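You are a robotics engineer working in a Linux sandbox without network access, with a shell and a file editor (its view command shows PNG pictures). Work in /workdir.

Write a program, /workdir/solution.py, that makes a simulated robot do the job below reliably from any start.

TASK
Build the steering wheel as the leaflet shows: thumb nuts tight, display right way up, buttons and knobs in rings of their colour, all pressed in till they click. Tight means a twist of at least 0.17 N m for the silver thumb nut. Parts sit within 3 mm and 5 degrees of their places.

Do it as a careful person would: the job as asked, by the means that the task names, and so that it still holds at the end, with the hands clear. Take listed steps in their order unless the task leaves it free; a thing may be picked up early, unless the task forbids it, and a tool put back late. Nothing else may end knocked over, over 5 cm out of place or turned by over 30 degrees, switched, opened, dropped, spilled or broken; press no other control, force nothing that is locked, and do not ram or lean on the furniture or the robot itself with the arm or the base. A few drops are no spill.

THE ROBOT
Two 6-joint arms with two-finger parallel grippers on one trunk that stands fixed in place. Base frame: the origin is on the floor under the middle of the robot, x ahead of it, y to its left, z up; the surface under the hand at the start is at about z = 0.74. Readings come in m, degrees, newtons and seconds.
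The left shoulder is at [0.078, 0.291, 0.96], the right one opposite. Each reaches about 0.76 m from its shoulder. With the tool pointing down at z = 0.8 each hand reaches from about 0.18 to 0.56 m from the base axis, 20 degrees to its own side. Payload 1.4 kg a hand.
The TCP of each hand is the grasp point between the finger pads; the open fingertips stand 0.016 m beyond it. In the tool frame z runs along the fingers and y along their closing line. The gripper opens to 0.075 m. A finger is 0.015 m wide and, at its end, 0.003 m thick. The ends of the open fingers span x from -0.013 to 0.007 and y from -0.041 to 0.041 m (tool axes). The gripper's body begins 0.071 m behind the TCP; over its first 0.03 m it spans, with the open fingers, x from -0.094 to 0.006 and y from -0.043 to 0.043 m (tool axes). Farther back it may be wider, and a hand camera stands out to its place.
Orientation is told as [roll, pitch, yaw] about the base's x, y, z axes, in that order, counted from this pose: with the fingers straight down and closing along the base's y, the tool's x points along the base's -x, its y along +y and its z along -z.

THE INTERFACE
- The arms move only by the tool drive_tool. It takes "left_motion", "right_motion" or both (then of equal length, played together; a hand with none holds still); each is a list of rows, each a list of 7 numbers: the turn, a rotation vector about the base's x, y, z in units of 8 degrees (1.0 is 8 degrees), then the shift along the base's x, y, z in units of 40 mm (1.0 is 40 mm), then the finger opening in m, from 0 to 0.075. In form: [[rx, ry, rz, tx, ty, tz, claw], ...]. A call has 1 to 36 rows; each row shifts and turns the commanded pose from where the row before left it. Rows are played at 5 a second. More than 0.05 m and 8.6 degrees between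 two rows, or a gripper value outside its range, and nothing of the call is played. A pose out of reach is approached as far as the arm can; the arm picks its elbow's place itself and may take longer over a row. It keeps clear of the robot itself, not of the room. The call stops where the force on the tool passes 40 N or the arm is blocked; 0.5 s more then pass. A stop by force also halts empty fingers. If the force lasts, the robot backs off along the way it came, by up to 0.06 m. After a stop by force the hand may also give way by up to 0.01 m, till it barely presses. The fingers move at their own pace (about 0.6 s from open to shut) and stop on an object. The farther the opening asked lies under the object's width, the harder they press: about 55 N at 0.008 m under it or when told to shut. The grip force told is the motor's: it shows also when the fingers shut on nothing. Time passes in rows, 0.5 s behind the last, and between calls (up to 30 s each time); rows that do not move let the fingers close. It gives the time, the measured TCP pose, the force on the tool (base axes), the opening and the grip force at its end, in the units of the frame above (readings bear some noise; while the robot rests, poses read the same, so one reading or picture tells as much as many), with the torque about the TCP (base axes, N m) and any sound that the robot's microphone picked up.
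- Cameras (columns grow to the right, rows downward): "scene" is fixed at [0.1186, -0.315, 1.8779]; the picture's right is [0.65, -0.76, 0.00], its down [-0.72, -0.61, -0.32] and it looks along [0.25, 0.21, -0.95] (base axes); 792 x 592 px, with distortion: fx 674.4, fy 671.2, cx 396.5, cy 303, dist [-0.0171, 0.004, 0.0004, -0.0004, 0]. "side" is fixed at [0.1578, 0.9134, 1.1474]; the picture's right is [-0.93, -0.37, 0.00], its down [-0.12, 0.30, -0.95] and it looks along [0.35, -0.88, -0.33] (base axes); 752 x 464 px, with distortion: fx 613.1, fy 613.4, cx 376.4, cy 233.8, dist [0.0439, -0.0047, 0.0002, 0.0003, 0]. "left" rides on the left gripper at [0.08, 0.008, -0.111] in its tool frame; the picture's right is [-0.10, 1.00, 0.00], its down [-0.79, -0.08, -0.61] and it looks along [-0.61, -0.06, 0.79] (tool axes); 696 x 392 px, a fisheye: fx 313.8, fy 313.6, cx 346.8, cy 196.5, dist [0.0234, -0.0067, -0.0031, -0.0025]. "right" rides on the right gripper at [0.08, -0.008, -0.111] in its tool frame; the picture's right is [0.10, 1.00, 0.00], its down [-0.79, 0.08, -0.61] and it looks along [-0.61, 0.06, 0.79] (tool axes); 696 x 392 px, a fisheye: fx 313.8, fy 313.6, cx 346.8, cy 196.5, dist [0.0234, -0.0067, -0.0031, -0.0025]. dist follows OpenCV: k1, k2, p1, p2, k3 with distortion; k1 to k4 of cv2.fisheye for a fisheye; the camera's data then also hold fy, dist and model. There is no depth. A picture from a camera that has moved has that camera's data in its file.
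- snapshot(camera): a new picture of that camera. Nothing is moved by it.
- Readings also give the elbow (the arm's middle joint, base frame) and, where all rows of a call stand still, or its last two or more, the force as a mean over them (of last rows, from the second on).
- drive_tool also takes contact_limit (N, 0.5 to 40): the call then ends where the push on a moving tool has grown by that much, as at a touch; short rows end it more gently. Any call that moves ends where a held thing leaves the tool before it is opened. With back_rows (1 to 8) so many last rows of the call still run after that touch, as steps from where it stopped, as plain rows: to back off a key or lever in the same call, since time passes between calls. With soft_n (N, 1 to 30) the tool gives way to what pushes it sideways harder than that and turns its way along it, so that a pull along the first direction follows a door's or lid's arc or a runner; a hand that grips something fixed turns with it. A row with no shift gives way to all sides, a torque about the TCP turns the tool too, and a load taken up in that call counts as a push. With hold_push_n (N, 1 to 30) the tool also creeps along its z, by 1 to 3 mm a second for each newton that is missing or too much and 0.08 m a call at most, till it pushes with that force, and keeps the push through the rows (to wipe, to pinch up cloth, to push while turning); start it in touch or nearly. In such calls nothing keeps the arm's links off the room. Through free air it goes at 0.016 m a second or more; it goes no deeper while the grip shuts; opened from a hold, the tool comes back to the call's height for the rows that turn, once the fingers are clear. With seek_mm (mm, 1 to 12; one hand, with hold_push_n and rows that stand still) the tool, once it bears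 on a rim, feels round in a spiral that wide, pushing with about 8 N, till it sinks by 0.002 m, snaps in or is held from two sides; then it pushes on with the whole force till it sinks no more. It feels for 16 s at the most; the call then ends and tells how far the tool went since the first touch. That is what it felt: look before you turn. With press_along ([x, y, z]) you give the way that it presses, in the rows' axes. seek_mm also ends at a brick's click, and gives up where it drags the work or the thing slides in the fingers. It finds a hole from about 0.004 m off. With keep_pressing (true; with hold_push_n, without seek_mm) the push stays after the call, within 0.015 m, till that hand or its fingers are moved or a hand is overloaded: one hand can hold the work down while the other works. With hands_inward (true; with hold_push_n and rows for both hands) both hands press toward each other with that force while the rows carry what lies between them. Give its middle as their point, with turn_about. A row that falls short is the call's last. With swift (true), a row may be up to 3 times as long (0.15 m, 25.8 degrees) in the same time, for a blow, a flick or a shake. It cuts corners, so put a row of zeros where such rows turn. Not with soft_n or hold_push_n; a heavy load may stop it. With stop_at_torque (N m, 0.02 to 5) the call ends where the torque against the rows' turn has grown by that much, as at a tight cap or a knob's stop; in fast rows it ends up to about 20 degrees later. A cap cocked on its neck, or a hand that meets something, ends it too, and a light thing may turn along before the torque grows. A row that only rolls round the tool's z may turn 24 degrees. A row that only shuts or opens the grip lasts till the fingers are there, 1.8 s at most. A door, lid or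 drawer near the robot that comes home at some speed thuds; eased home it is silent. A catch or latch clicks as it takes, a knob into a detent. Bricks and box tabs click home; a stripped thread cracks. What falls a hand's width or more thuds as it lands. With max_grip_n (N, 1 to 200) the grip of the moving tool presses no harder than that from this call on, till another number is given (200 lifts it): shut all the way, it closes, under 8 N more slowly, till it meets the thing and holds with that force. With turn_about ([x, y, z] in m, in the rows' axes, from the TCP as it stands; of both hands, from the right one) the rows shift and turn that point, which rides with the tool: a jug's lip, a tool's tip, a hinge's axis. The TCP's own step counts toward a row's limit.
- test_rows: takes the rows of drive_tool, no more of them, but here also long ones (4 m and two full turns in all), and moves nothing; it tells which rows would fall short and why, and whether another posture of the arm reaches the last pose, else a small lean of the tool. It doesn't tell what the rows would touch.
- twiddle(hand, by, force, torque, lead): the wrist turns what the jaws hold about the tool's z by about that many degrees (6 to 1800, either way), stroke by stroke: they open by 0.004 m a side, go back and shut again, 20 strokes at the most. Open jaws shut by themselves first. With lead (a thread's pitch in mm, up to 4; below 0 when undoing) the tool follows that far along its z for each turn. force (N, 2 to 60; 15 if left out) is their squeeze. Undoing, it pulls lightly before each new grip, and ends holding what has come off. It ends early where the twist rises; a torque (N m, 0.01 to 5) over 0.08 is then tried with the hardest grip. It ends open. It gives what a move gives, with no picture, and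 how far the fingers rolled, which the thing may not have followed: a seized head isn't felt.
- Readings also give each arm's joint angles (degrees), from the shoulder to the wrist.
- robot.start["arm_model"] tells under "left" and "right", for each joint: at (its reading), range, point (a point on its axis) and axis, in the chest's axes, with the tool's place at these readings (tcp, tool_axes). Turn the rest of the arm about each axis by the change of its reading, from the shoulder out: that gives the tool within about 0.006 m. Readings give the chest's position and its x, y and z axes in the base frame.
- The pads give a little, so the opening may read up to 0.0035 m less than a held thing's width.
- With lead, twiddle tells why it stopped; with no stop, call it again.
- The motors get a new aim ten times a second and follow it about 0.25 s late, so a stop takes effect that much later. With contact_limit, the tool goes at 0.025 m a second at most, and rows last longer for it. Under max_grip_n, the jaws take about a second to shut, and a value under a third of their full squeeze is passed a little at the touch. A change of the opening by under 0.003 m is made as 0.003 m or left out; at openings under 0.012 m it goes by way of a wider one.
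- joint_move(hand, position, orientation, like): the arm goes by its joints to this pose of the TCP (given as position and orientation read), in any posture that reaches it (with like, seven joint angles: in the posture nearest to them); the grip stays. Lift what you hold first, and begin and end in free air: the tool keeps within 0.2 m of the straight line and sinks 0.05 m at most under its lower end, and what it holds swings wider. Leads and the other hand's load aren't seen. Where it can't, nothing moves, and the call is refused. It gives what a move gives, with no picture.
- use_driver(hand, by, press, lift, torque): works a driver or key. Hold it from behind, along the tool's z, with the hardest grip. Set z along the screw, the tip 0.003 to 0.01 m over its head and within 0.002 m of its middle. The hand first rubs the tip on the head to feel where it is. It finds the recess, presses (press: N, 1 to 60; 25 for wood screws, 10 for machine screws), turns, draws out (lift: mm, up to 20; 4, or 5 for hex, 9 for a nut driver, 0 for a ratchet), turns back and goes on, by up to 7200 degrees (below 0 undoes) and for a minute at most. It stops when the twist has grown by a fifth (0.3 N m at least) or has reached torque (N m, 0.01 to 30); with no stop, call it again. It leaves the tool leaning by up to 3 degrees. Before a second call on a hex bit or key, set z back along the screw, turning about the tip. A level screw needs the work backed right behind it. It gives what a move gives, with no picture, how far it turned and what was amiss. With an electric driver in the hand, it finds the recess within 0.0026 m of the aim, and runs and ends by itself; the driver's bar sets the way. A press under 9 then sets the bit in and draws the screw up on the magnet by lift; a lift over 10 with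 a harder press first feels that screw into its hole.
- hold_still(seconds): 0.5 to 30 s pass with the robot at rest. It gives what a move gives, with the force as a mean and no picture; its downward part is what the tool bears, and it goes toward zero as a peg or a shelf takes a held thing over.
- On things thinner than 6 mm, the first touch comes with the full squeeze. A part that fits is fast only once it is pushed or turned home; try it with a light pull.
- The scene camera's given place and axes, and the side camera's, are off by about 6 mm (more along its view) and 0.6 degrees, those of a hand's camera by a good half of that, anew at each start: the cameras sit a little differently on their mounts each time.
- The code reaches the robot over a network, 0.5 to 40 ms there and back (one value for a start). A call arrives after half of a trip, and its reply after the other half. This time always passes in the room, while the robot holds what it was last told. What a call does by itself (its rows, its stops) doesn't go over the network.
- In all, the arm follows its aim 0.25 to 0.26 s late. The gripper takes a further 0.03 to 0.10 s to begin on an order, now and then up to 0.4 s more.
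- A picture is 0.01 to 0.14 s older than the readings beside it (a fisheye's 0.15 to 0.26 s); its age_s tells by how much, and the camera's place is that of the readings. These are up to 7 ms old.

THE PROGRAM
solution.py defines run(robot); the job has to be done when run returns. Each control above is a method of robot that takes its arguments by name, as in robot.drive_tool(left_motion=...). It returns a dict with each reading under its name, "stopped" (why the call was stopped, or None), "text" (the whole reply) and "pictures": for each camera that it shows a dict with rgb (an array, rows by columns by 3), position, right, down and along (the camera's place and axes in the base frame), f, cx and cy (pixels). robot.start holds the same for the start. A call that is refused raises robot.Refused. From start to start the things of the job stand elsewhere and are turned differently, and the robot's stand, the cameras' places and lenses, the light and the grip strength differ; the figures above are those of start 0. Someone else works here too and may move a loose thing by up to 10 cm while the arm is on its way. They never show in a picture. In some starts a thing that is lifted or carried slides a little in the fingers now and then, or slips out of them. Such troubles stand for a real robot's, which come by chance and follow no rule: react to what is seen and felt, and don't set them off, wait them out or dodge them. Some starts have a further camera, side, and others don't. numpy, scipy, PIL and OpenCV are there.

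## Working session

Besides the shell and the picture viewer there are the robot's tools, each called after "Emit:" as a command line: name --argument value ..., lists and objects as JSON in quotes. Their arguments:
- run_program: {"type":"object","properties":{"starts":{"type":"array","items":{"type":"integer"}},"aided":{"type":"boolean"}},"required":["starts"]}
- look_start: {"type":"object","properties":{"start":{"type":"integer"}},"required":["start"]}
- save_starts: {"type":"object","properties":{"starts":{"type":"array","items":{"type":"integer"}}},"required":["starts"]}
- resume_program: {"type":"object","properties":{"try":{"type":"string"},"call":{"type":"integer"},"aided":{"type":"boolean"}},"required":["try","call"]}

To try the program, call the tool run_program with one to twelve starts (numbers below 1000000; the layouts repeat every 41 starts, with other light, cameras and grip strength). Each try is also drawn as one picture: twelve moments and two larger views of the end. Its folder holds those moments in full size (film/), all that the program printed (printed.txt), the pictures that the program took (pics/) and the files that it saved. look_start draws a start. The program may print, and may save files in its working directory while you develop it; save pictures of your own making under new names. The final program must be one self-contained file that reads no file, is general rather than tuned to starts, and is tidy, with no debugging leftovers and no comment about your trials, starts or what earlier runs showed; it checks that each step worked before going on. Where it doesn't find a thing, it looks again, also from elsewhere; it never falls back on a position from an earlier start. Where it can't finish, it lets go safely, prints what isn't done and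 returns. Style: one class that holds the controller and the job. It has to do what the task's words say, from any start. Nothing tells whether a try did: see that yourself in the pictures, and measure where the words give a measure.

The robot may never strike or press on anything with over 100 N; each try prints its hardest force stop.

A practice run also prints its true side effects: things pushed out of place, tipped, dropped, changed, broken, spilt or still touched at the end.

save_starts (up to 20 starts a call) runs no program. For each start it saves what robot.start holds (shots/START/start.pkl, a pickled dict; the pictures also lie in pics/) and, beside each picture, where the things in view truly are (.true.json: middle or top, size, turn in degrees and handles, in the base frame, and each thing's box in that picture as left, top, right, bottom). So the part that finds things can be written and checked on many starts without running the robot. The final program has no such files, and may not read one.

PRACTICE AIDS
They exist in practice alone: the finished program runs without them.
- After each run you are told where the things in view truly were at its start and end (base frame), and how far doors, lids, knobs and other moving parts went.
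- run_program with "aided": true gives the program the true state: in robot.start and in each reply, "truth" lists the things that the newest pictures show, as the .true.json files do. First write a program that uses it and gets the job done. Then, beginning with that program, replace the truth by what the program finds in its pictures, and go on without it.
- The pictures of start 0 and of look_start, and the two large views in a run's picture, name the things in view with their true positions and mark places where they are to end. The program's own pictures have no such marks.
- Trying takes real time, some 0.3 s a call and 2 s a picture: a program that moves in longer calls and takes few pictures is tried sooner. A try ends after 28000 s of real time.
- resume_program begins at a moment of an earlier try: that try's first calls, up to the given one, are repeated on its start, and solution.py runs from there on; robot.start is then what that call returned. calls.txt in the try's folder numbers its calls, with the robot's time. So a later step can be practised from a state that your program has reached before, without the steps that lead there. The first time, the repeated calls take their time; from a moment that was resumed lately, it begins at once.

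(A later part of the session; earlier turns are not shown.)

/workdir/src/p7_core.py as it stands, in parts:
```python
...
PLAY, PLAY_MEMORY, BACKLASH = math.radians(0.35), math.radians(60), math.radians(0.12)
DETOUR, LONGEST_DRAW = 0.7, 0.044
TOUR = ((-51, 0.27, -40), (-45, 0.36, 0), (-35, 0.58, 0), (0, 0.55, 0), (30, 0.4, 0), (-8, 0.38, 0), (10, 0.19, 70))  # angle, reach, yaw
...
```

Emit:
run_program --starts '[120,161,202,243,122,163,121]' --aided true

```text
start 120: the program ran to its end; ended at 190 s after 88 calls; force stops 0; side effects: none; picture: runs/042_start120/film.png
truly, at the start (base frame, m): shift paddle bar middle [0.413, 0.159, 0.764], turned -86.0 degrees; wheel spacer middle [0.679, -0.133, 0.747], turned 36.0 degrees; steering wheel plate middle [0.64, 0.174, 0.764], turned -92.0 degrees; clamp plate middle [0.366, -0.383, 0.744], turned -178.0 degrees; silver thumb nut middle [0.475, -0.082, 0.746], turned 54.0 degrees; silver thumb nut middle [0.468, -0.16, 0.746], turned -69.0 degrees; silver thumb nut middle [0.466, -0.273, 0.746], turned -12.0 degrees; red push button middle [0.421, -0.257, 0.749], turned -92.0 degrees; yellow push button middle [0.333, 0.045, 0.749], turned 172.0 degrees; white push button middle [0.357, -0.318, 0.749], turned 84.0 degrees; green push button middle [0.338, -0.106, 0.749], turned 19.0 degrees; orange push button middle [0.319, -0.168, 0.749], turned -75.0 degrees; blue push button middle [0.388, -0.121, 0.758], turned -90.0 degrees; purple rotary knob middle [0.617, -0.475, 0.755], turned -93.0 degrees; gold rotary knob middle [0.509, -0.578, 0.751], turned 22.0 degrees; dash display middle [0.682, -0.509, 0.756], turned -93.0 degrees
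truly, at the end (base frame, m): shift paddle bar middle [0.413, 0.159, 0.764], turned -86.0 degrees; wheel spacer middle [0.679, -0.133, 0.747], turned 36.0 degrees; steering wheel plate middle [0.64, 0.174, 0.764], turned -92.0 degrees; clamp plate middle [0.366, -0.383, 0.744], turned -178.0 degrees; silver thumb nut middle [0.475, -0.082, 0.746], turned 54.0 degrees; silver thumb nut middle [0.468, -0.16, 0.746], turned -69.0 degrees; silver thumb nut middle [0.466, -0.273, 0.746], turned -12.0 degrees; red push button middle [0.421, -0.257, 0.749], turned -92.0 degrees; yellow push button middle [0.333, 0.045, 0.749], turned 172.0 degrees; white push button middle [0.357, -0.318, 0.749], turned 84.0 degrees; green push button middle [0.338, -0.106, 0.749], turned 19.0 degrees; orange push button middle [0.319, -0.168, 0.749], turned -75.0 degrees; blue push button middle [0.388, -0.121, 0.758], turned -90.0 degrees; purple rotary knob middle [0.544, -0.342, 0.751], turned -75.0 degrees; gold rotary knob middle [0.509, -0.578, 0.751], turned 22.0 degrees; dash display middle [0.496, 0.132, 0.752], turned 1.0 degrees
Not done: paddle bar, spacer, wheel plate, clamp plate, thumb nut 1, thumb nut 2, thumb nut 3, white button, blue button, yellow button, orange button, red button, green button, purple knob, gold knob, display, left grip, right grip.

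start 161: the program ran to its end; ended at 235 s after 110 calls; force stops 0; side effects: none; picture: runs/042_start161/film.png
truly, at the start (base frame, m): shift paddle bar middle [0.413, 0.159, 0.764], turned -86.0 degrees; wheel spacer middle [0.679, -0.133, 0.747], turned 36.0 degrees; steering wheel plate middle [0.64, 0.174, 0.764], turned -92.0 degrees; clamp plate middle [0.366, -0.383, 0.744], turned -178.0 degrees; silver thumb nut middle [0.475, -0.082, 0.746], turned 54.0 degrees; silver thumb nut middle [0.468, -0.16, 0.746], turned -69.0 degrees; silver thumb nut middle [0.466, -0.273, 0.746], turned -12.0 degrees; red push button middle [0.421, -0.257, 0.749], turned -92.0 degrees; yellow push button middle [0.333, 0.045, 0.749], turned 172.0 degrees; white push button middle [0.357, -0.318, 0.749], turned 84.0 degrees; green push button middle [0.338, -0.106, 0.749], turned 19.0 degrees; orange push button middle [0.319, -0.168, 0.749], turned -75.0 degrees; blue push button middle [0.388, -0.121, 0.758], turned -90.0 degrees; purple rotary knob middle [0.617, -0.475, 0.755], turned -93.0 degrees; gold rotary knob middle [0.509, -0.578, 0.751], turned 22.0 degrees; dash display middle [0.682, -0.509, 0.756], turned -93.0 degrees
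truly, at the end (base frame, m): shift paddle bar middle [0.413, 0.159, 0.764], turned -86.0 degrees; wheel spacer middle [0.679, -0.133, 0.747], turned 36.0 degrees; steering wheel plate middle [0.64, 0.174, 0.764], turned -92.0 degrees; clamp plate middle [0.366, -0.383, 0.744], turned -178.0 degrees; silver thumb nut middle [0.475, -0.082, 0.746], turned 54.0 degrees; silver thumb nut middle [0.468, -0.16, 0.746], turned -69.0 degrees; silver thumb nut middle [0.466, -0.273, 0.746], turned -12.0 degrees; red push button middle [0.421, -0.257, 0.749], turned -92.0 degrees; yellow push button middle [0.333, 0.045, 0.749], turned 172.0 degrees; white push button middle [0.357, -0.318, 0.749], turned 84.0 degrees; green push button middle [0.338, -0.106, 0.749], turned 19.0 degrees; orange push button middle [0.319, -0.168, 0.749], turned -75.0 degrees; blue push button middle [0.388, -0.121, 0.758], turned -90.0 degrees; purple rotary knob middle [0.402, -0.326, 0.751], turned -77.0 degrees; gold rotary knob middle [0.509, -0.578, 0.751], turned 22.0 degrees; dash display middle [0.493, 0.13, 0.752], turned 0.0 degrees
Not done: paddle bar, spacer, wheel plate, clamp plate, thumb nut 1, thumb nut 2, thumb nut 3, white button, blue button, yellow button, orange button, red button, green button, purple knob, gold knob, display, left grip, right grip.

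start 202: the program ran to its end; ended at 259 s after 121 calls; force stops 0; side effects: none; picture: runs/042_start202/film.png
truly, at the start (base frame, m): shift paddle bar middle [0.413, 0.159, 0.764], turned -86.0 degrees; wheel spacer middle [0.679, -0.133, 0.747], turned 36.0 degrees; steering wheel plate middle [0.64, 0.174, 0.764], turned -92.0 degrees; clamp plate middle [0.366, -0.383, 0.744], turned -178.0 degrees; silver thumb nut middle [0.475, -0.082, 0.746], turned 54.0 degrees; silver thumb nut middle [0.468, -0.16, 0.746], turned -69.0 degrees; silver thumb nut middle [0.466, -0.273, 0.746], turned -12.0 degrees; red push button middle [0.421, -0.257, 0.749], turned -92.0 degrees; yellow push button middle [0.333, 0.045, 0.749], turned 172.0 degrees; white push button middle [0.357, -0.318, 0.749], turned 84.0 degrees; green push button middle [0.338, -0.106, 0.749], turned 19.0 degrees; orange push button middle [0.319, -0.168, 0.749], turned -75.0 degrees; blue push button middle [0.388, -0.121, 0.758], turned -90.0 degrees; purple rotary knob middle [0.617, -0.475, 0.755], turned -93.0 degrees; gold rotary knob middle [0.509, -0.578, 0.751], turned 22.0 degrees; dash display middle [0.682, -0.509, 0.756], turned -93.0 degrees
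truly, at the end (base frame, m): shift paddle bar middle [0.413, 0.159, 0.764], turned -86.0 degrees; wheel spacer middle [0.679, -0.133, 0.747], turned 36.0 degrees; steering wheel plate middle [0.64, 0.174, 0.764], turned -92.0 degrees; clamp plate middle [0.366, -0.383, 0.744], turned -178.0 degrees; silver thumb nut middle [0.475, -0.082, 0.746], turned 54.0 degrees; silver thumb nut middle [0.468, -0.16, 0.746], turned -69.0 degrees; silver thumb nut middle [0.466, -0.273, 0.746], turned -12.0 degrees; red push button middle [0.421, -0.257, 0.749], turned -92.0 degrees; yellow push button middle [0.333, 0.045, 0.749], turned 172.0 degrees; white push button middle [0.357, -0.318, 0.749], turned 84.0 degrees; green push button middle [0.338, -0.106, 0.749], turned 19.0 degrees; orange push button middle [0.319, -0.168, 0.749], turned -75.0 degrees; blue push button middle [0.388, -0.121, 0.758], turned -90.0 degrees; purple rotary knob middle [0.503, -0.324, 0.751], turned -71.0 degrees; gold rotary knob middle [0.509, -0.578, 0.751], turned 22.0 degrees; dash display middle [0.504, 0.131, 0.752], turned 0.0 degrees
Not done: paddle bar, spacer, wheel plate, clamp plate, thumb nut 1, thumb nut 2, thumb nut 3, white button, blue button, yellow button, orange button, red button, green button, purple knob, gold knob, display, left grip, right grip.

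start 243: the program ran to its end; ended at 265 s after 123 calls; force stops 0; side effects: none; picture: runs/042_start243/film.png
truly, at the start (base frame, m): shift paddle bar middle [0.413, 0.159, 0.764], turned -86.0 degrees; wheel spacer middle [0.679, -0.133, 0.747], turned 36.0 degrees; steering wheel plate middle [0.64, 0.174, 0.764], turned -92.0 degrees; clamp plate middle [0.366, -0.383, 0.744], turned -178.0 degrees; silver thumb nut middle [0.475, -0.082, 0.746], turned 54.0 degrees; silver thumb nut middle [0.468, -0.16, 0.746], turned -69.0 degrees; silver thumb nut middle [0.466, -0.273, 0.746], turned -12.0 degrees; red push button middle [0.421, -0.257, 0.749], turned -92.0 degrees; yellow push button middle [0.333, 0.045, 0.749], turned 172.0 degrees; white push button middle [0.357, -0.318, 0.749], turned 84.0 degrees; green push button middle [0.338, -0.106, 0.749], turned 19.0 degrees; orange push button middle [0.319, -0.168, 0.749], turned -75.0 degrees; blue push button middle [0.388, -0.121, 0.758], turned -90.0 degrees; purple rotary knob middle [0.617, -0.475, 0.755], turned -93.0 degrees; gold rotary knob middle [0.509, -0.578, 0.751], turned 22.0 degrees; dash display middle [0.682, -0.509, 0.756], turned -93.0 degrees
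truly, at the end (base frame, m): shift paddle bar middle [0.413, 0.159, 0.764], turned -86.0 degrees; wheel spacer middle [0.679, -0.133, 0.747], turned 36.0 degrees; steering wheel plate middle [0.64, 0.174, 0.764], turned -92.0 degrees; clamp plate middle [0.366, -0.383, 0.744], turned -178.0 degrees; silver thumb nut middle [0.475, -0.082, 0.746], turned 54.0 degrees; silver thumb nut middle [0.468, -0.16, 0.746], turned -69.0 degrees; silver thumb nut middle [0.466, -0.273, 0.746], turned -12.0 degrees; red push button middle [0.421, -0.257, 0.749], turned -92.0 degrees; yellow push button middle [0.333, 0.045, 0.749], turned 172.0 degrees; white push button middle [0.357, -0.318, 0.749], turned 84.0 degrees; green push button middle [0.338, -0.106, 0.749], turned 19.0 degrees; orange push button middle [0.319, -0.168, 0.749], turned -75.0 degrees; blue push button middle [0.388, -0.121, 0.758], turned -90.0 degrees; purple rotary knob middle [0.404, -0.326, 0.751], turned -71.0 degrees; gold rotary knob middle [0.509, -0.578, 0.751], turned 22.0 degrees; dash display middle [0.492, 0.183, 0.752], turned 1.0 degrees
Not done: paddle bar, spacer, wheel plate, clamp plate, thumb nut 1, thumb nut 2, thumb nut 3, white button, blue button, yellow button, orange button, red button, green button, purple knob, gold knob, display, left grip, right grip.

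start 122: the program ran to its end; ended at 187 s after 89 calls; force stops 0; side effects: none; picture: runs/042_start122/film.png
truly, at the start (base frame, m): shift paddle bar middle [0.381, 0.287, 0.764], turned -92.0 degrees; wheel spacer middle [0.467, -0.333, 0.747], turned 36.0 degrees; steering wheel plate middle [0.595, 0.311, 0.764], turned -101.0 degrees; clamp plate middle [0.386, -0.475, 0.744], turned 84.0 degrees; silver thumb nut middle [0.472, -0.112, 0.746], turned -104.0 degrees; silver thumb nut middle [0.461, 0.075, 0.746], turned -120.0 degrees; silver thumb nut middle [0.474, -0.236, 0.746], turned -130.0 degrees; red push button middle [0.388, -0.069, 0.758], turned -90.0 degrees; yellow push button middle [0.363, 0.157, 0.749], turned -101.0 degrees; white push button middle [0.43, -0.126, 0.749], turned 79.0 degrees; green push button middle [0.328, 0.063, 0.749], turned -115.0 degrees; orange push button middle [0.413, -0.241, 0.749], turned -73.0 degrees; blue push button middle [0.438, -0.06, 0.749], turned -79.0 degrees; purple rotary knob middle [0.636, -0.397, 0.755], turned -89.0 degrees; gold rotary knob middle [0.542, -0.504, 0.751], turned -52.0 degrees; dash display middle [0.704, -0.425, 0.756], turned -89.0 degrees
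truly, at the end (base frame, m): shift paddle bar middle [0.381, 0.287, 0.764], turned -92.0 degrees; wheel spacer middle [0.467, -0.333, 0.747], turned 36.0 degrees; steering wheel plate middle [0.595, 0.311, 0.764], turned -101.0 degrees; clamp plate middle [0.386, -0.475, 0.744], turned 84.0 degrees; silver thumb nut middle [0.472, -0.112, 0.746], turned -104.0 degrees; silver thumb nut middle [0.461, 0.075, 0.746], turned -120.0 degrees; silver thumb nut middle [0.474, -0.236, 0.746], turned -130.0 degrees; red push button middle [0.388, -0.069, 0.758], turned -90.0 degrees; yellow push button middle [0.363, 0.157, 0.749], turned -101.0 degrees; white push button middle [0.43, -0.126, 0.749], turned 79.0 degrees; green push button middle [0.328, 0.063, 0.749], turned -115.0 degrees; orange push button middle [0.413, -0.241, 0.749], turned -73.0 degrees; blue push button middle [0.438, -0.06, 0.749], turned -79.0 degrees; purple rotary knob middle [0.559, -0.328, 0.751], turned -71.0 degrees; gold rotary knob middle [0.542, -0.504, 0.751], turned -52.0 degrees; dash display middle [0.511, -0.436, 0.752], turned -119.0 degrees
Not done: paddle bar, spacer, wheel plate, clamp plate, thumb nut 1, thumb nut 2, thumb nut 3, white button, blue button, yellow button, orange button, red button, green button, purple knob, gold knob, display, left grip, right grip.

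start 163: the program ran to its end; ended at 189 s after 90 calls; force stops 0; side effects: none; picture: runs/042_start163/film.png
truly, at the start (base frame, m): shift paddle bar middle [0.381, 0.287, 0.764], turned -92.0 degrees; wheel spacer middle [0.467, -0.333, 0.747], turned 36.0 degrees; steering wheel plate middle [0.595, 0.311, 0.764], turned -101.0 degrees; clamp plate middle [0.386, -0.475, 0.744], turned 84.0 degrees; silver thumb nut middle [0.472, -0.112, 0.746], turned -104.0 degrees; silver thumb nut middle [0.461, 0.075, 0.746], turned -120.0 degrees; silver thumb nut middle [0.474, -0.236, 0.746], turned -130.0 degrees; red push button middle [0.388, -0.069, 0.758], turned -90.0 degrees; yellow push button middle [0.363, 0.157, 0.749], turned -101.0 degrees; white push button middle [0.43, -0.126, 0.749], turned 79.0 degrees; green push button middle [0.328, 0.063, 0.749], turned -115.0 degrees; orange push button middle [0.413, -0.241, 0.749], turned -73.0 degrees; blue push button middle [0.438, -0.06, 0.749], turned -79.0 degrees; purple rotary knob middle [0.636, -0.397, 0.755], turned -89.0 degrees; gold rotary knob middle [0.542, -0.504, 0.751], turned -52.0 degrees; dash display middle [0.704, -0.425, 0.756], turned -89.0 degrees
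truly, at the end (base frame, m): shift paddle bar middle [0.381, 0.287, 0.764], turned -92.0 degrees; wheel spacer middle [0.467, -0.333, 0.747], turned 36.0 degrees; steering wheel plate middle [0.595, 0.311, 0.764], turned -101.0 degrees; clamp plate middle [0.386, -0.475, 0.744], turned 84.0 degrees; silver thumb nut middle [0.472, -0.112, 0.746], turned -104.0 degrees; silver thumb nut middle [0.461, 0.075, 0.746], turned -120.0 degrees; silver thumb nut middle [0.474, -0.236, 0.746], turned -130.0 degrees; red push button middle [0.388, -0.069, 0.758], turned -90.0 degrees; yellow push button middle [0.363, 0.157, 0.749], turned -101.0 degrees; white push button middle [0.43, -0.126, 0.749], turned 79.0 degrees; green push button middle [0.328, 0.063, 0.749], turned -115.0 degrees; orange push button middle [0.413, -0.241, 0.749], turned -73.0 degrees; blue push button middle [0.438, -0.06, 0.749], turned -79.0 degrees; purple rotary knob middle [0.56, -0.327, 0.751], turned -82.0 degrees; gold rotary knob middle [0.542, -0.504, 0.751], turned -52.0 degrees; dash display middle [0.491, -0.433, 0.752], turned -120.0 degrees
Not done: paddle bar, spacer, wheel plate, clamp plate, thumb nut 1, thumb nut 2, thumb nut 3, white button, blue button, yellow button, orange button, red button, green button, purple knob, gold knob, display, left grip, right grip.

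start 121: the program ran to its end; ended at 186 s after 89 calls; force stops 0; side effects: none; picture: runs/042_start121/film.png
truly, at the start (base frame, m): shift paddle bar middle [0.45, 0.254, 0.764], turned -82.0 degrees; wheel spacer middle [0.708, -0.09, 0.747], turned 174.0 degrees; steering wheel plate middle [0.646, 0.154, 0.764], turned -96.0 degrees; clamp plate middle [0.38, -0.257, 0.744], turned 170.0 degrees; silver thumb nut middle [0.487, 0.007, 0.746], turned 173.0 degrees; silver thumb nut middle [0.471, -0.042, 0.746], turned -99.0 degrees; silver thumb nut middle [0.467, -0.123, 0.746], turned -36.0 degrees; red push button middle [0.316, -0.06, 0.749], turned -140.0 degrees; yellow push button middle [0.436, 0.102, 0.749], turned -74.0 degrees; white push button middle [0.339, -0.165, 0.749], turned -93.0 degrees; green push button middle [0.388, 0.027, 0.758], turned -90.0 degrees; orange push button middle [0.506, -0.239, 0.749], turned 133.0 degrees; blue push button middle [0.444, 0.03, 0.749], turned -150.0 degrees; purple rotary knob middle [0.467, -0.313, 0.751], turned 126.0 degrees; gold rotary knob middle [0.51, -0.489, 0.751], turned 61.0 degrees; dash display middle [0.698, -0.36, 0.756], turned -73.0 degrees
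truly, at the end (base frame, m): shift paddle bar middle [0.45, 0.254, 0.764], turned -82.0 degrees; wheel spacer middle [0.708, -0.09, 0.747], turned 174.0 degrees; steering wheel plate middle [0.646, 0.154, 0.764], turned -96.0 degrees; clamp plate middle [0.38, -0.257, 0.744], turned 170.0 degrees; silver thumb nut middle [0.487, 0.007, 0.746], turned 173.0 degrees; silver thumb nut middle [0.471, -0.042, 0.746], turned -99.0 degrees; silver thumb nut middle [0.467, -0.123, 0.746], turned -36.0 degrees; red push button middle [0.316, -0.06, 0.749], turned -140.0 degrees; yellow push button middle [0.436, 0.102, 0.749], turned -74.0 degrees; white push button middle [0.339, -0.165, 0.749], turned -93.0 degrees; green push button middle [0.388, 0.027, 0.758], turned -90.0 degrees; orange push button middle [0.506, -0.239, 0.749], turned 133.0 degrees; blue push button middle [0.444, 0.03, 0.749], turned -150.0 degrees; purple rotary knob middle [0.467, -0.313, 0.751], turned 126.0 degrees; gold rotary knob middle [0.51, -0.489, 0.751], turned 61.0 degrees; dash display middle [0.522, -0.393, 0.752], turned -103.0 degrees
Not done: paddle bar, spacer, wheel plate, clamp plate, thumb nut 1, thumb nut 2, thumb nut 3, white button, blue button, yellow button, orange button, red button, green button, purple knob, gold knob, display, left grip, right grip.
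```

```bash
cd /workdir; for s in 120 161 202 243 122 163 121; do echo "--- $s"; grep "TROUBLE\|plan ->\|plan_dra\|TRAY" runs/042_start$s/log.txt | sed -n '/TRAY/,$p' | cut -c1-150; done; cd dev; timeout 400 python smoke.py 12 2>&1 | tail -5 | cut -c1-200
```

```text
--- 120
[40] TRAY [ 657.  -448.8  739.7  -92.6    0.1] display [ 686.1 -510.3  752.   -92.6    0. ]
[40]   plan -> right cost 6.30 tool [ 681 -505  773  -66   49   12] rel pitch 50 w53.0 ROUGH -26 12
[46]   plan -> right cost 6.31 tool [ 682 -505  773  -66   49   12] rel pitch 50 w53.0 ROUGH -26 12
[46]   plan_draw -> tray right tool [ 711 -499  782  -75   30   40] move [-41.7  14.1  -0. ] board [ 656.8 -449.   739.6  -92.6    0.1]
[60] TRAY [ 614.9 -434.8  739.6  -92.6    0.2] display [ 644.7 -496.4  751.9  -92.5    0.3]
[60]   plan -> right cost 3.87 tool [ 642 -490  773  -84   44   12] rel pitch 45 w46.2 ROUGH -8 12
[64]   plan -> right cost 4.35 tool [ 635 -492  771  -84   49    8] rel pitch 49 w48.8 ROUGH -15 8
[64]   plan_draw -> None
[87] TRAY [ 614.  -434.5  739.5  -98.3    0.2] display [489.7 126.5 748.   -0.1   0.2]
--- 161
[63] TRAY [ 654.9 -445.5  739.8  -92.6    0.1] display [ 683.5 -506.6  752.   -93.     0. ]
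[63]   plan -> right cost 6.36 tool [ 679 -501  773  -66   49   12] rel pitch 50 w53.1 ROUGH -26 12
[68]   plan -> right cost 6.25 tool [ 680 -502  773  -66   49   12] rel pitch 50 w53.0 ROUGH -26 12
[68]   plan_draw -> tray right tool [ 710 -492  780   90  -10  -40] move [-41.7  13.9  -0. ] board [ 654.9 -445.8  739.7  -92.6    0.1]
[82] TRAY [ 612.9 -431.6  739.7  -92.6    0.3] display [ 642.7 -493.1  751.9  -92.6    0.5]
[82]   plan -> right cost 3.76 tool [ 640 -487  773  -84   44   12] rel pitch 45 w46.2 ROUGH -8 12
[86]   plan -> right cost 3.63 tool [ 638 -491  771  -78   44    8] rel pitch 45 w47.7 ROUGH -12 8
[109] TRAY [ 605.5 -438.9  739.9  -88.7    0.1] display [490. 126. 748.   0.   0.]
--- 202
[75] TRAY [ 661.9 -450.4  739.8  -93.     0.1] display [ 690.7 -513.5  752.   -92.9    0. ]
[75]   plan -> right cost 6.36 tool [ 686 -508  773  -66   49   12] rel pitch 50 w53.1 ROUGH -26 12
[79]   plan -> right cost 6.35 tool [ 687 -507  773  -66   49   12] rel pitch 50 w53.1 ROUGH -26 12
[79]   plan_draw -> tray right tool [ 717 -497  781   90  -10  -40] move [-41.7  14.1  -0. ] board [ 661.7 -450.3  739.7  -93.1    0.2]
[94] TRAY [ 619.7 -435.9  739.7  -93.1    0.2] display [ 648.9 -497.9  752.1  -93.     0.5]
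[94]   plan -> right cost 3.81 tool [ 646 -492  773  -84   44   12] rel pitch 45 w46.3 ROUGH -9 12
[98]   plan -> right cost 3.73 tool [ 640 -496  774  -85   44   12] rel pitch 45 w46.9 relay
[120] TRAY [ 616.6 -437.3  739.6  -96.7    0.2] display [508.1 126.3 748.2  -0.    0.1]
--- 243
[76] TRAY [ 654.9 -443.3  739.5  -92.5    0.2] display [ 683.4 -504.6  752.3  -92.5    0.2]
[76]   plan -> right cost 6.12 tool [ 679 -499  773  -66   49   12] rel pitch 50 w53.0 ROUGH -26 12
[80]   plan -> right cost 6.26 tool [ 680 -500  773  -66   49   12] rel pitch 50 w52.9 ROUGH -26 12
[80]   plan_draw -> tray right tool [ 711 -489  780   90  -10  -40] move [-41.8  13.8  -0. ] board [ 654.8 -443.8  739.4  -92.5    0.3]
[94] TRAY [ 613.  -429.8  739.4  -92.5    0.4] display [ 643.  -491.3  751.5  -92.4    0.2]
[94]   plan -> right cost 3.77 tool [ 640 -485  773  -84   44   12] rel pitch 45 w46.9 relay
[98]   plan -> right cost 3.66 tool [ 633 -488  770  -84   49    8] rel pitch 50 w46.4 ROUGH -7 8
[122] TRAY [ 606.3 -432.9  739.3  -94.7    0.4] display [490.  180.4 748.3  -0.    0.1]
--- 122
[39] TRAY [ 674.4 -359.9  739.8  -88.8    0.1] display [ 707.9 -418.8  752.   -88.4    0. ]
[39]   plan -> right cost 5.53 tool [ 703 -413  773  -66   49   12] rel pitch 50 w50.9 ROUGH -22 12
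[45]   plan -> right cost 5.67 tool [ 705 -415  774  -66   44   12] rel pitch 45 w50.8 ROUGH -22 12
[45]   plan_draw -> tray right tool [ 732 -407  782  -90   10   40] move [-37.9  22.4  -0. ] board [ 674.9 -360.4  739.7  -88.7    0.2]
[60] TRAY [ 636.7 -338.2  739.7  -88.8    0.3] display [ 670.7 -398.   751.7  -88.4    0.1]
[60]   plan -> right cost 3.23 tool [ 667 -395  774  -80   36   12] rel pitch 38 w46.9 relay
[65]   plan -> right cost 2.90 tool [ 656 -401  775  -83   30   12] rel pitch 32 w46.9 relay
[88] TRAY [ 631.4 -342.5  739.6  -93.5    0.3] display [ 508.1 -432.1  748.1 -120.     0. ]
--- 163
[41] TRAY [ 675.5 -363.3  739.7  -88.5    0.2] display [ 709.  -422.3  752.   -88.2    0. ]
[41]   plan -> right cost 5.50 tool [ 704 -417  773  -66   49   12] rel pitch 50 w50.8 ROUGH -22 12
[47]   plan -> right cost 5.68 tool [ 705 -418  773  -66   49   12] rel pitch 50 w50.8 ROUGH -22 12
[47]   plan_draw -> tray right tool [ 733 -410  781  -90   10   40] move [-37.8  22.5  -0. ] board [ 675.3 -363.6  739.6  -88.6    0.2]
[61] TRAY [ 637.1 -341.3  739.6  -88.7    0.3] display [ 671.3 -400.9  751.7  -88.3    0.1]
[61]   plan -> right cost 3.34 tool [ 668 -397  774  -80   36   12] rel pitch 38 w46.9 relay
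[66]   plan -> right cost 3.20 tool [ 660 -403  774  -83   30   12] rel pitch 32 w46.9 relay
[89] TRAY [ 634.5 -345.3  739.5  -92.3    0.3] display [ 490.2 -432.2  748.4 -120.     0.1]
--- 121
[59] TRAY [ 652.1 -311.5  740.   -72.9    0. ] display [ 702.1 -359.1  752.   -72.5    0. ]
[59]   plan -> right cost 4.71 tool [ 689 -330  773  -64   48   14] rel pitch 50 w47.5 relay
[65]   plan -> right cost 4.80 tool [ 690 -331  773  -64   48   14] rel pitch 50 w47.5 relay
[65]   plan_draw -> None
[88] TRAY [ 653.9 -311.7  739.8  -72.5    0.1] display [ 526.  -395.8  748.3 -100.     0. ]
The steering wheel is built.
12 robot time 1252 calls 535 cpu 81
```

```bash
cd /workdir; for s in 120 161 202 243 122 163; do echo "--- $s"; grep "see r display\|see r tray\|spot r display" runs/042_start$s/log.txt | sed 's/sd \[[^]]*\]//' | cut -c1-170 | tail -14; done
```

```text
--- 120
[43]    spot r display 0.91 p0.93 e0.98 r-1 [ 688 -510  752  -93    0] | true [ 682 -509  756] y-93 t0 bel-true [ 5.8 -0.8 -0.2] y-93 t0
[46]    see r tray ok 0.91 n200 [ 0.8  1.1 -0.1 -0.1 -0.   0.2]  
[46]    see r display ok 0.97 n150 [-1.3 -1.2  0.2  0.2 -0.1  0.2]  | true [ 682 -509  756] y-93 t0 bel-true [ 4.9 -1.5 -0.1] y-92 t0
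[49]    see r display ok 0.96 n248 [-1.1 -1.5 -0.   0.5 -0.5 -0.4]  | true [ 682 -509  756] y-93 t0 bel-true [ 4.4 -1.6 -0.1] y-93 t0
[51]    see r display ok 0.96 n274 [ 1.4  2.4  1.3 -0.2 -0.3  0.3]  | true [ 682 -509  756] y-93 t0 bel-true [ 4.4 -1.4 -0.1] y-93 t0
[62]    see r tray ok 0.76/0.76 n288 [-0.9 -1.3  0.1 -0.1 -0.1 -6.1]  
[62]    spot r display 0.94 p0.95 e0.99 r-1 [ 636 -498  752  -99    0] | true [ 633 -497  756] y-100 t0 bel-true [ 3.  -1.5 -0.4] y-99 t0
[64]    see r tray ok 0.86 n245 [ 2.8  0.5  0.3 -0.2 -0.1 -0.6]  
[64]    see r display ok 0.97 n177 [-0.8 -1.2  0.3  0.2 -0.2  0.1]  | true [ 633 -497  756] y-100 t0 bel-true [ 3.3 -1.6 -0.3] y-99 t0
[68]    see r display ok 0.84/0.84 n260 [-0.3 -0.6 -0.  -0.2 -0.2 -0.2]  | true [ 633 -497  756] y-100 t0 bel-true [ 3.  -1.5 -0.3] y-99 t0
[71]    see r display ok 0.74/0.74 n273 [ 0.4 -0.3  0.4 -0.1 -0.2 -0.1]  | true [ 633 -497  756] y-100 t0 bel-true [ 3.  -1.5 -0.3] y-99 t0
[77]    see r display ok WIDE 0.27/0.52 n277 [-3.8  9.8  1.2  0.7 -6.3 -1.1]  | true [ 633 -497  782] y-94 t0 bel-true [-0.6  8.9  3.6] y-94 t2
[79]    see r display ok WIDE 0.28/0.54 n281 [ 7.7  3.5 -1.  -2.9  0.2  0.5]  | true [499 130 782] y0 t3 bel-true [-2. -3.  4.] y-1 t2
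[87]    see r tray ok 0.88 n227 [-1.5 -1.2 -0.2 -0.4  0.2  1.6]  
--- 161
[65]    spot r display 0.93 p0.98 e0.95 r-1 [ 686 -507  752  -92    0] | true [ 682 -509  756] y-93 t0 bel-true [ 4.1  2.4 -0.2] y-92 t0
[68]    see r tray ok 0.91 n204 [ 1.  -0.1  1.1 -0.2 -0.2 -0. ]  
[68]    see r display ok 0.94 n152 [-1.4 -1.   0.2  0.2 -0.2  0.1]  | true [ 682 -509  756] y-93 t0 bel-true [ 3.   1.7 -0.1] y-92 t0
[71]    see r display ok 0.94 n225 [ 0.3 -0.1 -0.3 -0.8 -0.6 -0. ]  | true [ 682 -509  756] y-93 t0 bel-true [ 2.7  1.9 -0.1] y-92 t0
[73]    see r display ok 0.96 n252 [-0.2 -0.   1.3 -0.4 -0.4 -0.4]  | true [ 682 -509  756] y-93 t0 bel-true [ 2.4  2.  -0.1] y-93 t0
[84]    see r tray ok 0.73/0.73 n288 [-1.8 -3.9  1.5  0.4 -0.1 -1.2]  
[84]    spot r display 0.95 p0.98 e0.97 r-1 [ 640 -497  751  -90    0] | true [ 638 -497  756] y-90 t0 bel-true [ 2.3 -0.2 -0.5] y-90 t0
[86]    see r tray ok 0.86 n239 [ 1.3  0.5  0.2 -0.3 -0.1  0.2]  
[86]    see r display ok 0.93 n178 [-0.8 -1.1  0.6  0.2 -0.3  0.2]  | true [ 638 -497  756] y-90 t0 bel-true [ 1.8  0.1 -0.3] y-90 t0
[90]    see r display ok 0.89 n269 [-0.4  0.7 -0.  -0.1 -0.3 -0.1]  | true [ 638 -497  756] y-90 t0 bel-true [ 1.3  0.8 -0.3] y-90 t0
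[93]    see r display ok 0.80/0.80 n280 [ 0.2 -0.2  0.2 -0.3 -0.1 -0.1]  | true [ 638 -497  756] y-90 t0 bel-true [ 1.3  0.9 -0.3] y-90 t0
[99]    see r display ok 0.64/0.69 n281 [-0.5 -3.4  1.   0.2 -0.7  1. ]  | true [ 637 -498  782] y-86 t0 bel-true [ 1.  -0.7  1.9] y-86 t1
[101]    see r display ok 0.69/0.72 n280 [ 0.1 -0.2  0.1 -0.1 -0.1  0.2]  | true [488 125 783] y-1 t1 bel-true [ 0.2 -1.6  3.4] y-1 t0
[109]    see r tray NO 0.54/0.54 n227 [-3.5 -4.3 -1.4 -0.9  0.2  3.5]  
--- 202
[77]    spot r display 0.95 p0.97 e0.98 r-1 [ 692 -512  752  -93    0] | true [ 682 -509  756] y-93 t0 bel-true [10.3 -2.6 -0.1] y-93 t0
[79]    see r tray ok 0.91 n205 [ 0.5  1.1  0.3 -0.1 -0.  -0.2]  
[79]    see r display ok 0.97 n153 [-1.4 -1.2  0.2  0.2 -0.1  0.1]  | true [ 682 -509  756] y-93 t0 bel-true [ 9.3 -3.3  0.1] y-93 t0
[82]    see r display ok 0.98 n217 [-0.1  2.9 -1.8 -0.4 -0.2  0.3]  | true [ 682 -509  756] y-93 t0 bel-true [ 9.  -3.   0.1] y-93 t0
[84]    see r display ok 0.97 n259 [-0.8  0.6 -0.3 -0.2 -0.3 -0.3]  | true [ 682 -509  756] y-93 t0 bel-true [ 8.6 -2.9  0.1] y-93 t0
[96]    see r tray ok 0.73/0.74 n289 [-2.6 -2.2  0.2  0.3 -0.2 -4.1]  
[96]    spot r display 0.94 p0.94 e1.00 r-1 [ 642 -502  752  -94    0] | true [ 634 -500  756] y-94 t0 bel-true [ 8.3 -1.5 -0.3] y-94 t0
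[98]    see r tray ok 0.88 n236 [ 2.   0.4 -0.1 -0.3  0.  -0. ]  
[98]    see r display ok 0.98 n177 [-0.5 -0.9  0.1  0.3 -0.1  0.2]  | true [ 634 -500  756] y-94 t0 bel-true [ 8.9 -1.6 -0.2] y-93 t0
[101]    see r display ok 0.97 n264 [-0.7  0.5 -0.6 -0.1 -0.1 -0.1]  | true [ 634 -500  756] y-94 t0 bel-true [ 8.5 -1.2 -0.2] y-93 t0
[104]    see r display ok 0.89 n290 [ 0.5 -0.   0.5 -0.2 -0.2  0.1]  | true [ 634 -500  756] y-94 t0 bel-true [ 8.4 -0.9 -0.2] y-93 t0
[110]    see r display ok 0.74/0.68 n289 [-1.1 -2.1  0.3  0.2  1.5 -3.3]  | true [ 632 -500  781] y-93 t0 bel-true [ 9.  -1.9  2. ] y-93 t0
[112]    see r display ok 0.77/0.78 n291 [-0.2 -0.2  0.  -0.1  0.   0.1]  | true [500 126 783] y-1 t1 bel-true [ 6.6 -2.   2.4] y-1 t0
[120]    see r tray ok 0.94 n223 [-2.3  0.5 -0.8  0.1  0.2  0.4]  
--- 243
[78]    spot r display 0.95 p0.97 e0.98 r-1 [ 686 -504  751  -92    0] | true [ 682 -509  756] y-93 t0 bel-true [ 3.9  4.6 -0.7] y-92 t0
[80]    see r tray ok 0.91 n205 [ 1.  -2.1  0.8 -0.2 -0.1 -0.3]  
[80]    see r display ok 0.96 n152 [-1.2 -1.3  0.2  0.2 -0.1  0.2]  | true [ 682 -509  756] y-93 t0 bel-true [ 3.1  3.7 -0.5] y-92 t0
[83]    see r display ok 0.97 n227 [ 0.5 -1.  -1.5 -0.7 -0.4 -0. ]  | true [ 682 -509  756] y-93 t0 bel-true [ 3.1  3.8 -0.6] y-92 t0
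[85]    see r display ok 0.97 n251 [-0.2  0.1  1.2 -0.3 -0.5 -0.4]  | true [ 682 -509  756] y-93 t0 bel-true [ 2.8  4.  -0.5] y-92 t0
[96]    see r tray ok 0.73/0.73 n292 [-6.  -4.7  1.9  0.1 -0.2 -2.6]  
[96]    spot r display 0.98 p0.98 e1.00 r-1 [ 634 -495  751  -92    0] | true [ 633 -497  756] y-92 t0 bel-true [ 1.3  1.6 -0.9] y-92 t0
[98]    see r tray ok 0.87 n234 [ 2.2  0.2 -0.2 -0.3 -0.  -0. ]  
[98]    see r display ok 0.96 n177 [-0.7 -1.3  0.3  0.3 -0.1  0.2]  | true [ 633 -497  756] y-92 t0 bel-true [ 1.9  1.9 -0.7] y-91 t0
[102]    see r display ok 0.94 n276 [-0.7 -1.1  0.4 -0.2 -0.3 -0.1]  | true [ 633 -497  756] y-92 t0 bel-true [ 1.3  1.9 -0.7] y-91 t0
[105]    see r display ok 0.80/0.80 n289 [ 0.5 -0.4  0.6 -0.2 -0.2 -0.1]  | true [ 633 -497  756] y-92 t0 bel-true [ 1.3  2.  -0.7] y-91 t0
[111]    see r display ok 0.55/0.55 n289 [-1.  -0.1  0.4 -0.6 -0.1  0.9]  | true [ 630 -497  781] y-91 t0 bel-true [2.1 2.6 2.4] y-91 t1
[114]    see r display ok 0.66/0.70 n289 [-0.5 -0.2  0.  -0.   0.1  0.5]  | true [488 177 781] y-1 t1 bel-true [ 0.3 -0.4  4.1] y-1 t0
[122]    see r tray ok 0.94 n215 [-2.5 -0.7 -1.5  0.1  0.2  0.1]  
--- 122
[42]    spot r display 1.03 p1.03 e1.00 r-1 [ 709 -420  752  -89    0] | true [ 705 -425  756] y-88 t0 bel-true [ 3.9  5.4 -0.4] y-89 t0
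[45]    see r tray ok 0.87 n226 [ 1.9  0.5  0.  -0.1 -0.1  0.3]  
[45]    see r display ok 0.98 n179 [ 0.1 -0.8 -0.1  0.4 -0.1  0.3]  | true [ 705 -425  756] y-88 t0 bel-true [ 4.1  4.9 -0.3] y-88 t0
[48]    see r display ok 0.97 n204 [-0.7 -4.4  2.5  0.2 -0.5 -0.6]  | true [ 705 -425  756] y-88 t0 bel-true [ 3.7  4.7 -0.3] y-88 t0
[50]    see r display ok 0.99 n224 [-1.7  0.4 -3.1  0.2  0.3  0. ]  | true [ 705 -425  756] y-88 t0 bel-true [ 3.6  4.7 -0.3] y-88 t0
[62]    see r tray ok 0.76/0.76 n274 [-5.  -6.8  0.7 -0.3 -0.4 -4.8]  
[62]    spot r display 0.99 p1.00 e0.99 r-1 [ 659 -403  752  -91    0] | true [ 657 -408  756] y-91 t0 bel-true [ 1.6  4.9 -0.4] y-91 t0
[65]    see r tray ok 0.90 n192 [ 3.8  0.1  0.2 -0.2 -0.3 -0.1]  
[65]    see r display ok 0.99 n148 [-0.5 -0.9  0.1  0.3 -0.   0.2]  | true [ 657 -408  756] y-91 t0 bel-true [ 2.4  4.8 -0.3] y-91 t0
[69]    see r display ok 0.98 n238 [ 2.7 -4.6  0.2 -0.  -0.6 -0.4]  | true [ 657 -408  756] y-91 t0 bel-true [ 2.8  3.5 -0.3] y-91 t0
[72]    see r display ok 0.97 n268 [ 1.7 -0.4  0.3 -0.1 -0.2 -0. ]  | true [ 657 -408  756] y-91 t0 bel-true [ 3.1  3.4 -0.3] y-91 t0
[78]    see r display ok 0.90 n278 [-0.2 -1.3 -0.7 -0.3  0.4 -0.8]  | true [ 653 -408  779] y-92 t0 bel-true [4.8 2.9 2.3] y-92 t0
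[80]    see r display ok 0.59/0.58 n278 [-0.  -0.1 -0.1 -0.1 -0.   0. ]  | true [ 513 -435  788] y-119 t1 bel-true [-1.3  2.5 -0.6] y-120 t1
[88]    see r tray ok 0.94 n229 [-1.5  2.1 -1.   0.   0.1  0.2]  
--- 163
[44]    spot r display 1.05 p1.05 e1.00 r-1 [ 710 -423  752  -88    0] | true [ 704 -425  756] y-89 t0 bel-true [ 5.9  2.3 -0.4] y-88 t0
[47]    see r tray ok 0.88 n221 [ 1.1  0.7 -0.6 -0.2 -0.1  0. ]  
[47]    see r display ok 0.97 n180 [-0.2 -0.9  0.1  0.3 -0.1  0.2]  | true [ 704 -425  756] y-89 t0 bel-true [ 5.8  1.8 -0.4] y-88 t0
[50]    see r display ok 0.95 n185 [-0.2 -4.5  4.7  0.2 -0.8 -0.8]  | true [ 704 -425  756] y-89 t0 bel-true [ 5.2  1.6 -0.4] y-88 t0
[52]    see r display ok 0.97 n232 [-2.1 -0.  -2.7  0.2  0.3  0.2]  | true [ 704 -425  756] y-89 t0 bel-true [ 5.1  1.6 -0.3] y-88 t0
[63]    see r tray ok 0.74/0.74 n274 [-3.6 -6.6 -0.3 -0.4 -0.2 -3.7]  
[63]    spot r display 1.00 p1.01 e0.99 r-1 [ 662 -405  752  -91    0] | true [ 661 -407  756] y-91 t0 bel-true [ 1.3  1.9 -0.5] y-91 t0
[66]    see r tray ok 0.90 n189 [ 3.9  0.6 -0.4 -0.1 -0.3 -0.2]  
[66]    see r display ok 0.98 n149 [-0.9 -1.2  0.3  0.2 -0.   0.1]  | true [ 661 -407  756] y-91 t0 bel-true [ 1.8  1.7 -0.3] y-91 t0
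[70]    see r display ok 0.94 n244 [ 4.8 -4.7  0.9 -0.1 -0.9 -0.4]  | true [ 661 -407  756] y-91 t0 bel-true [ 2.6  0.3 -0.4] y-91 t0
[73]    see r display ok 0.93 n278 [ 1.5 -0.8  0.4 -0.2 -0.2 -0.2]  | true [ 661 -407  756] y-91 t0 bel-true [ 2.9  0.2 -0.4] y-91 t0
[79]    see r display ok 0.76/0.54 n289 [-0.6  0.8 -0.2  0.6  1.7 -2.7]  | true [ 661 -408  783] y-91 t1 bel-true [8.2 1.  1.9] y-90 t1
[81]    see r display ok 0.48/0.39 n290 [-0.   0.2  0.  -0.  -0.  -0. ]  | true [ 515 -436  804] y-120 t4 bel-true [-20.4   2.4 -15.3] y-120 t1
[89]    see r tray ok 0.94 n227 [-2.   2.8 -2.2 -0.   0.2  0.5]  
```

```bash
cd /workdir; sed -i 's/DETOUR, LONGEST_DRAW = 0.7, 0.044/DETOUR, LONGEST_DRAW = 0.7, 0.036/' src/p7_core.py; rm -rf src_041; cp -r src src_043; du -sh runs/* | sort -h | tail -3; ls runs/034_start72 | head -20; du -sh runs/034_start72/*| sort -h | tail -4; python build.py - MAXFAIL=10 MAXCALLS=1700
```

```text
264M	runs/039_start221
289M	runs/039_start225
292M	runs/039_start245
c0021.pkl
c0058.pkl
c0084.pkl
c0141.pkl
c0172.pkl
c0262.pkl
c0285.pkl
c0317.pkl
c0403.pkl
c0423.pkl
c0441.pkl
c0476.pkl
c0499.pkl
c0519.pkl
c0528.pkl
c0592.pkl
c0617.pkl
c0635.pkl
c0659.pkl
c0692.pkl
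496K	runs/034_start72/c1036.pkl
496K	runs/034_start72/c1062.pkl
1.4M	runs/034_start72/film.png
3.1M	runs/034_start72/film
```

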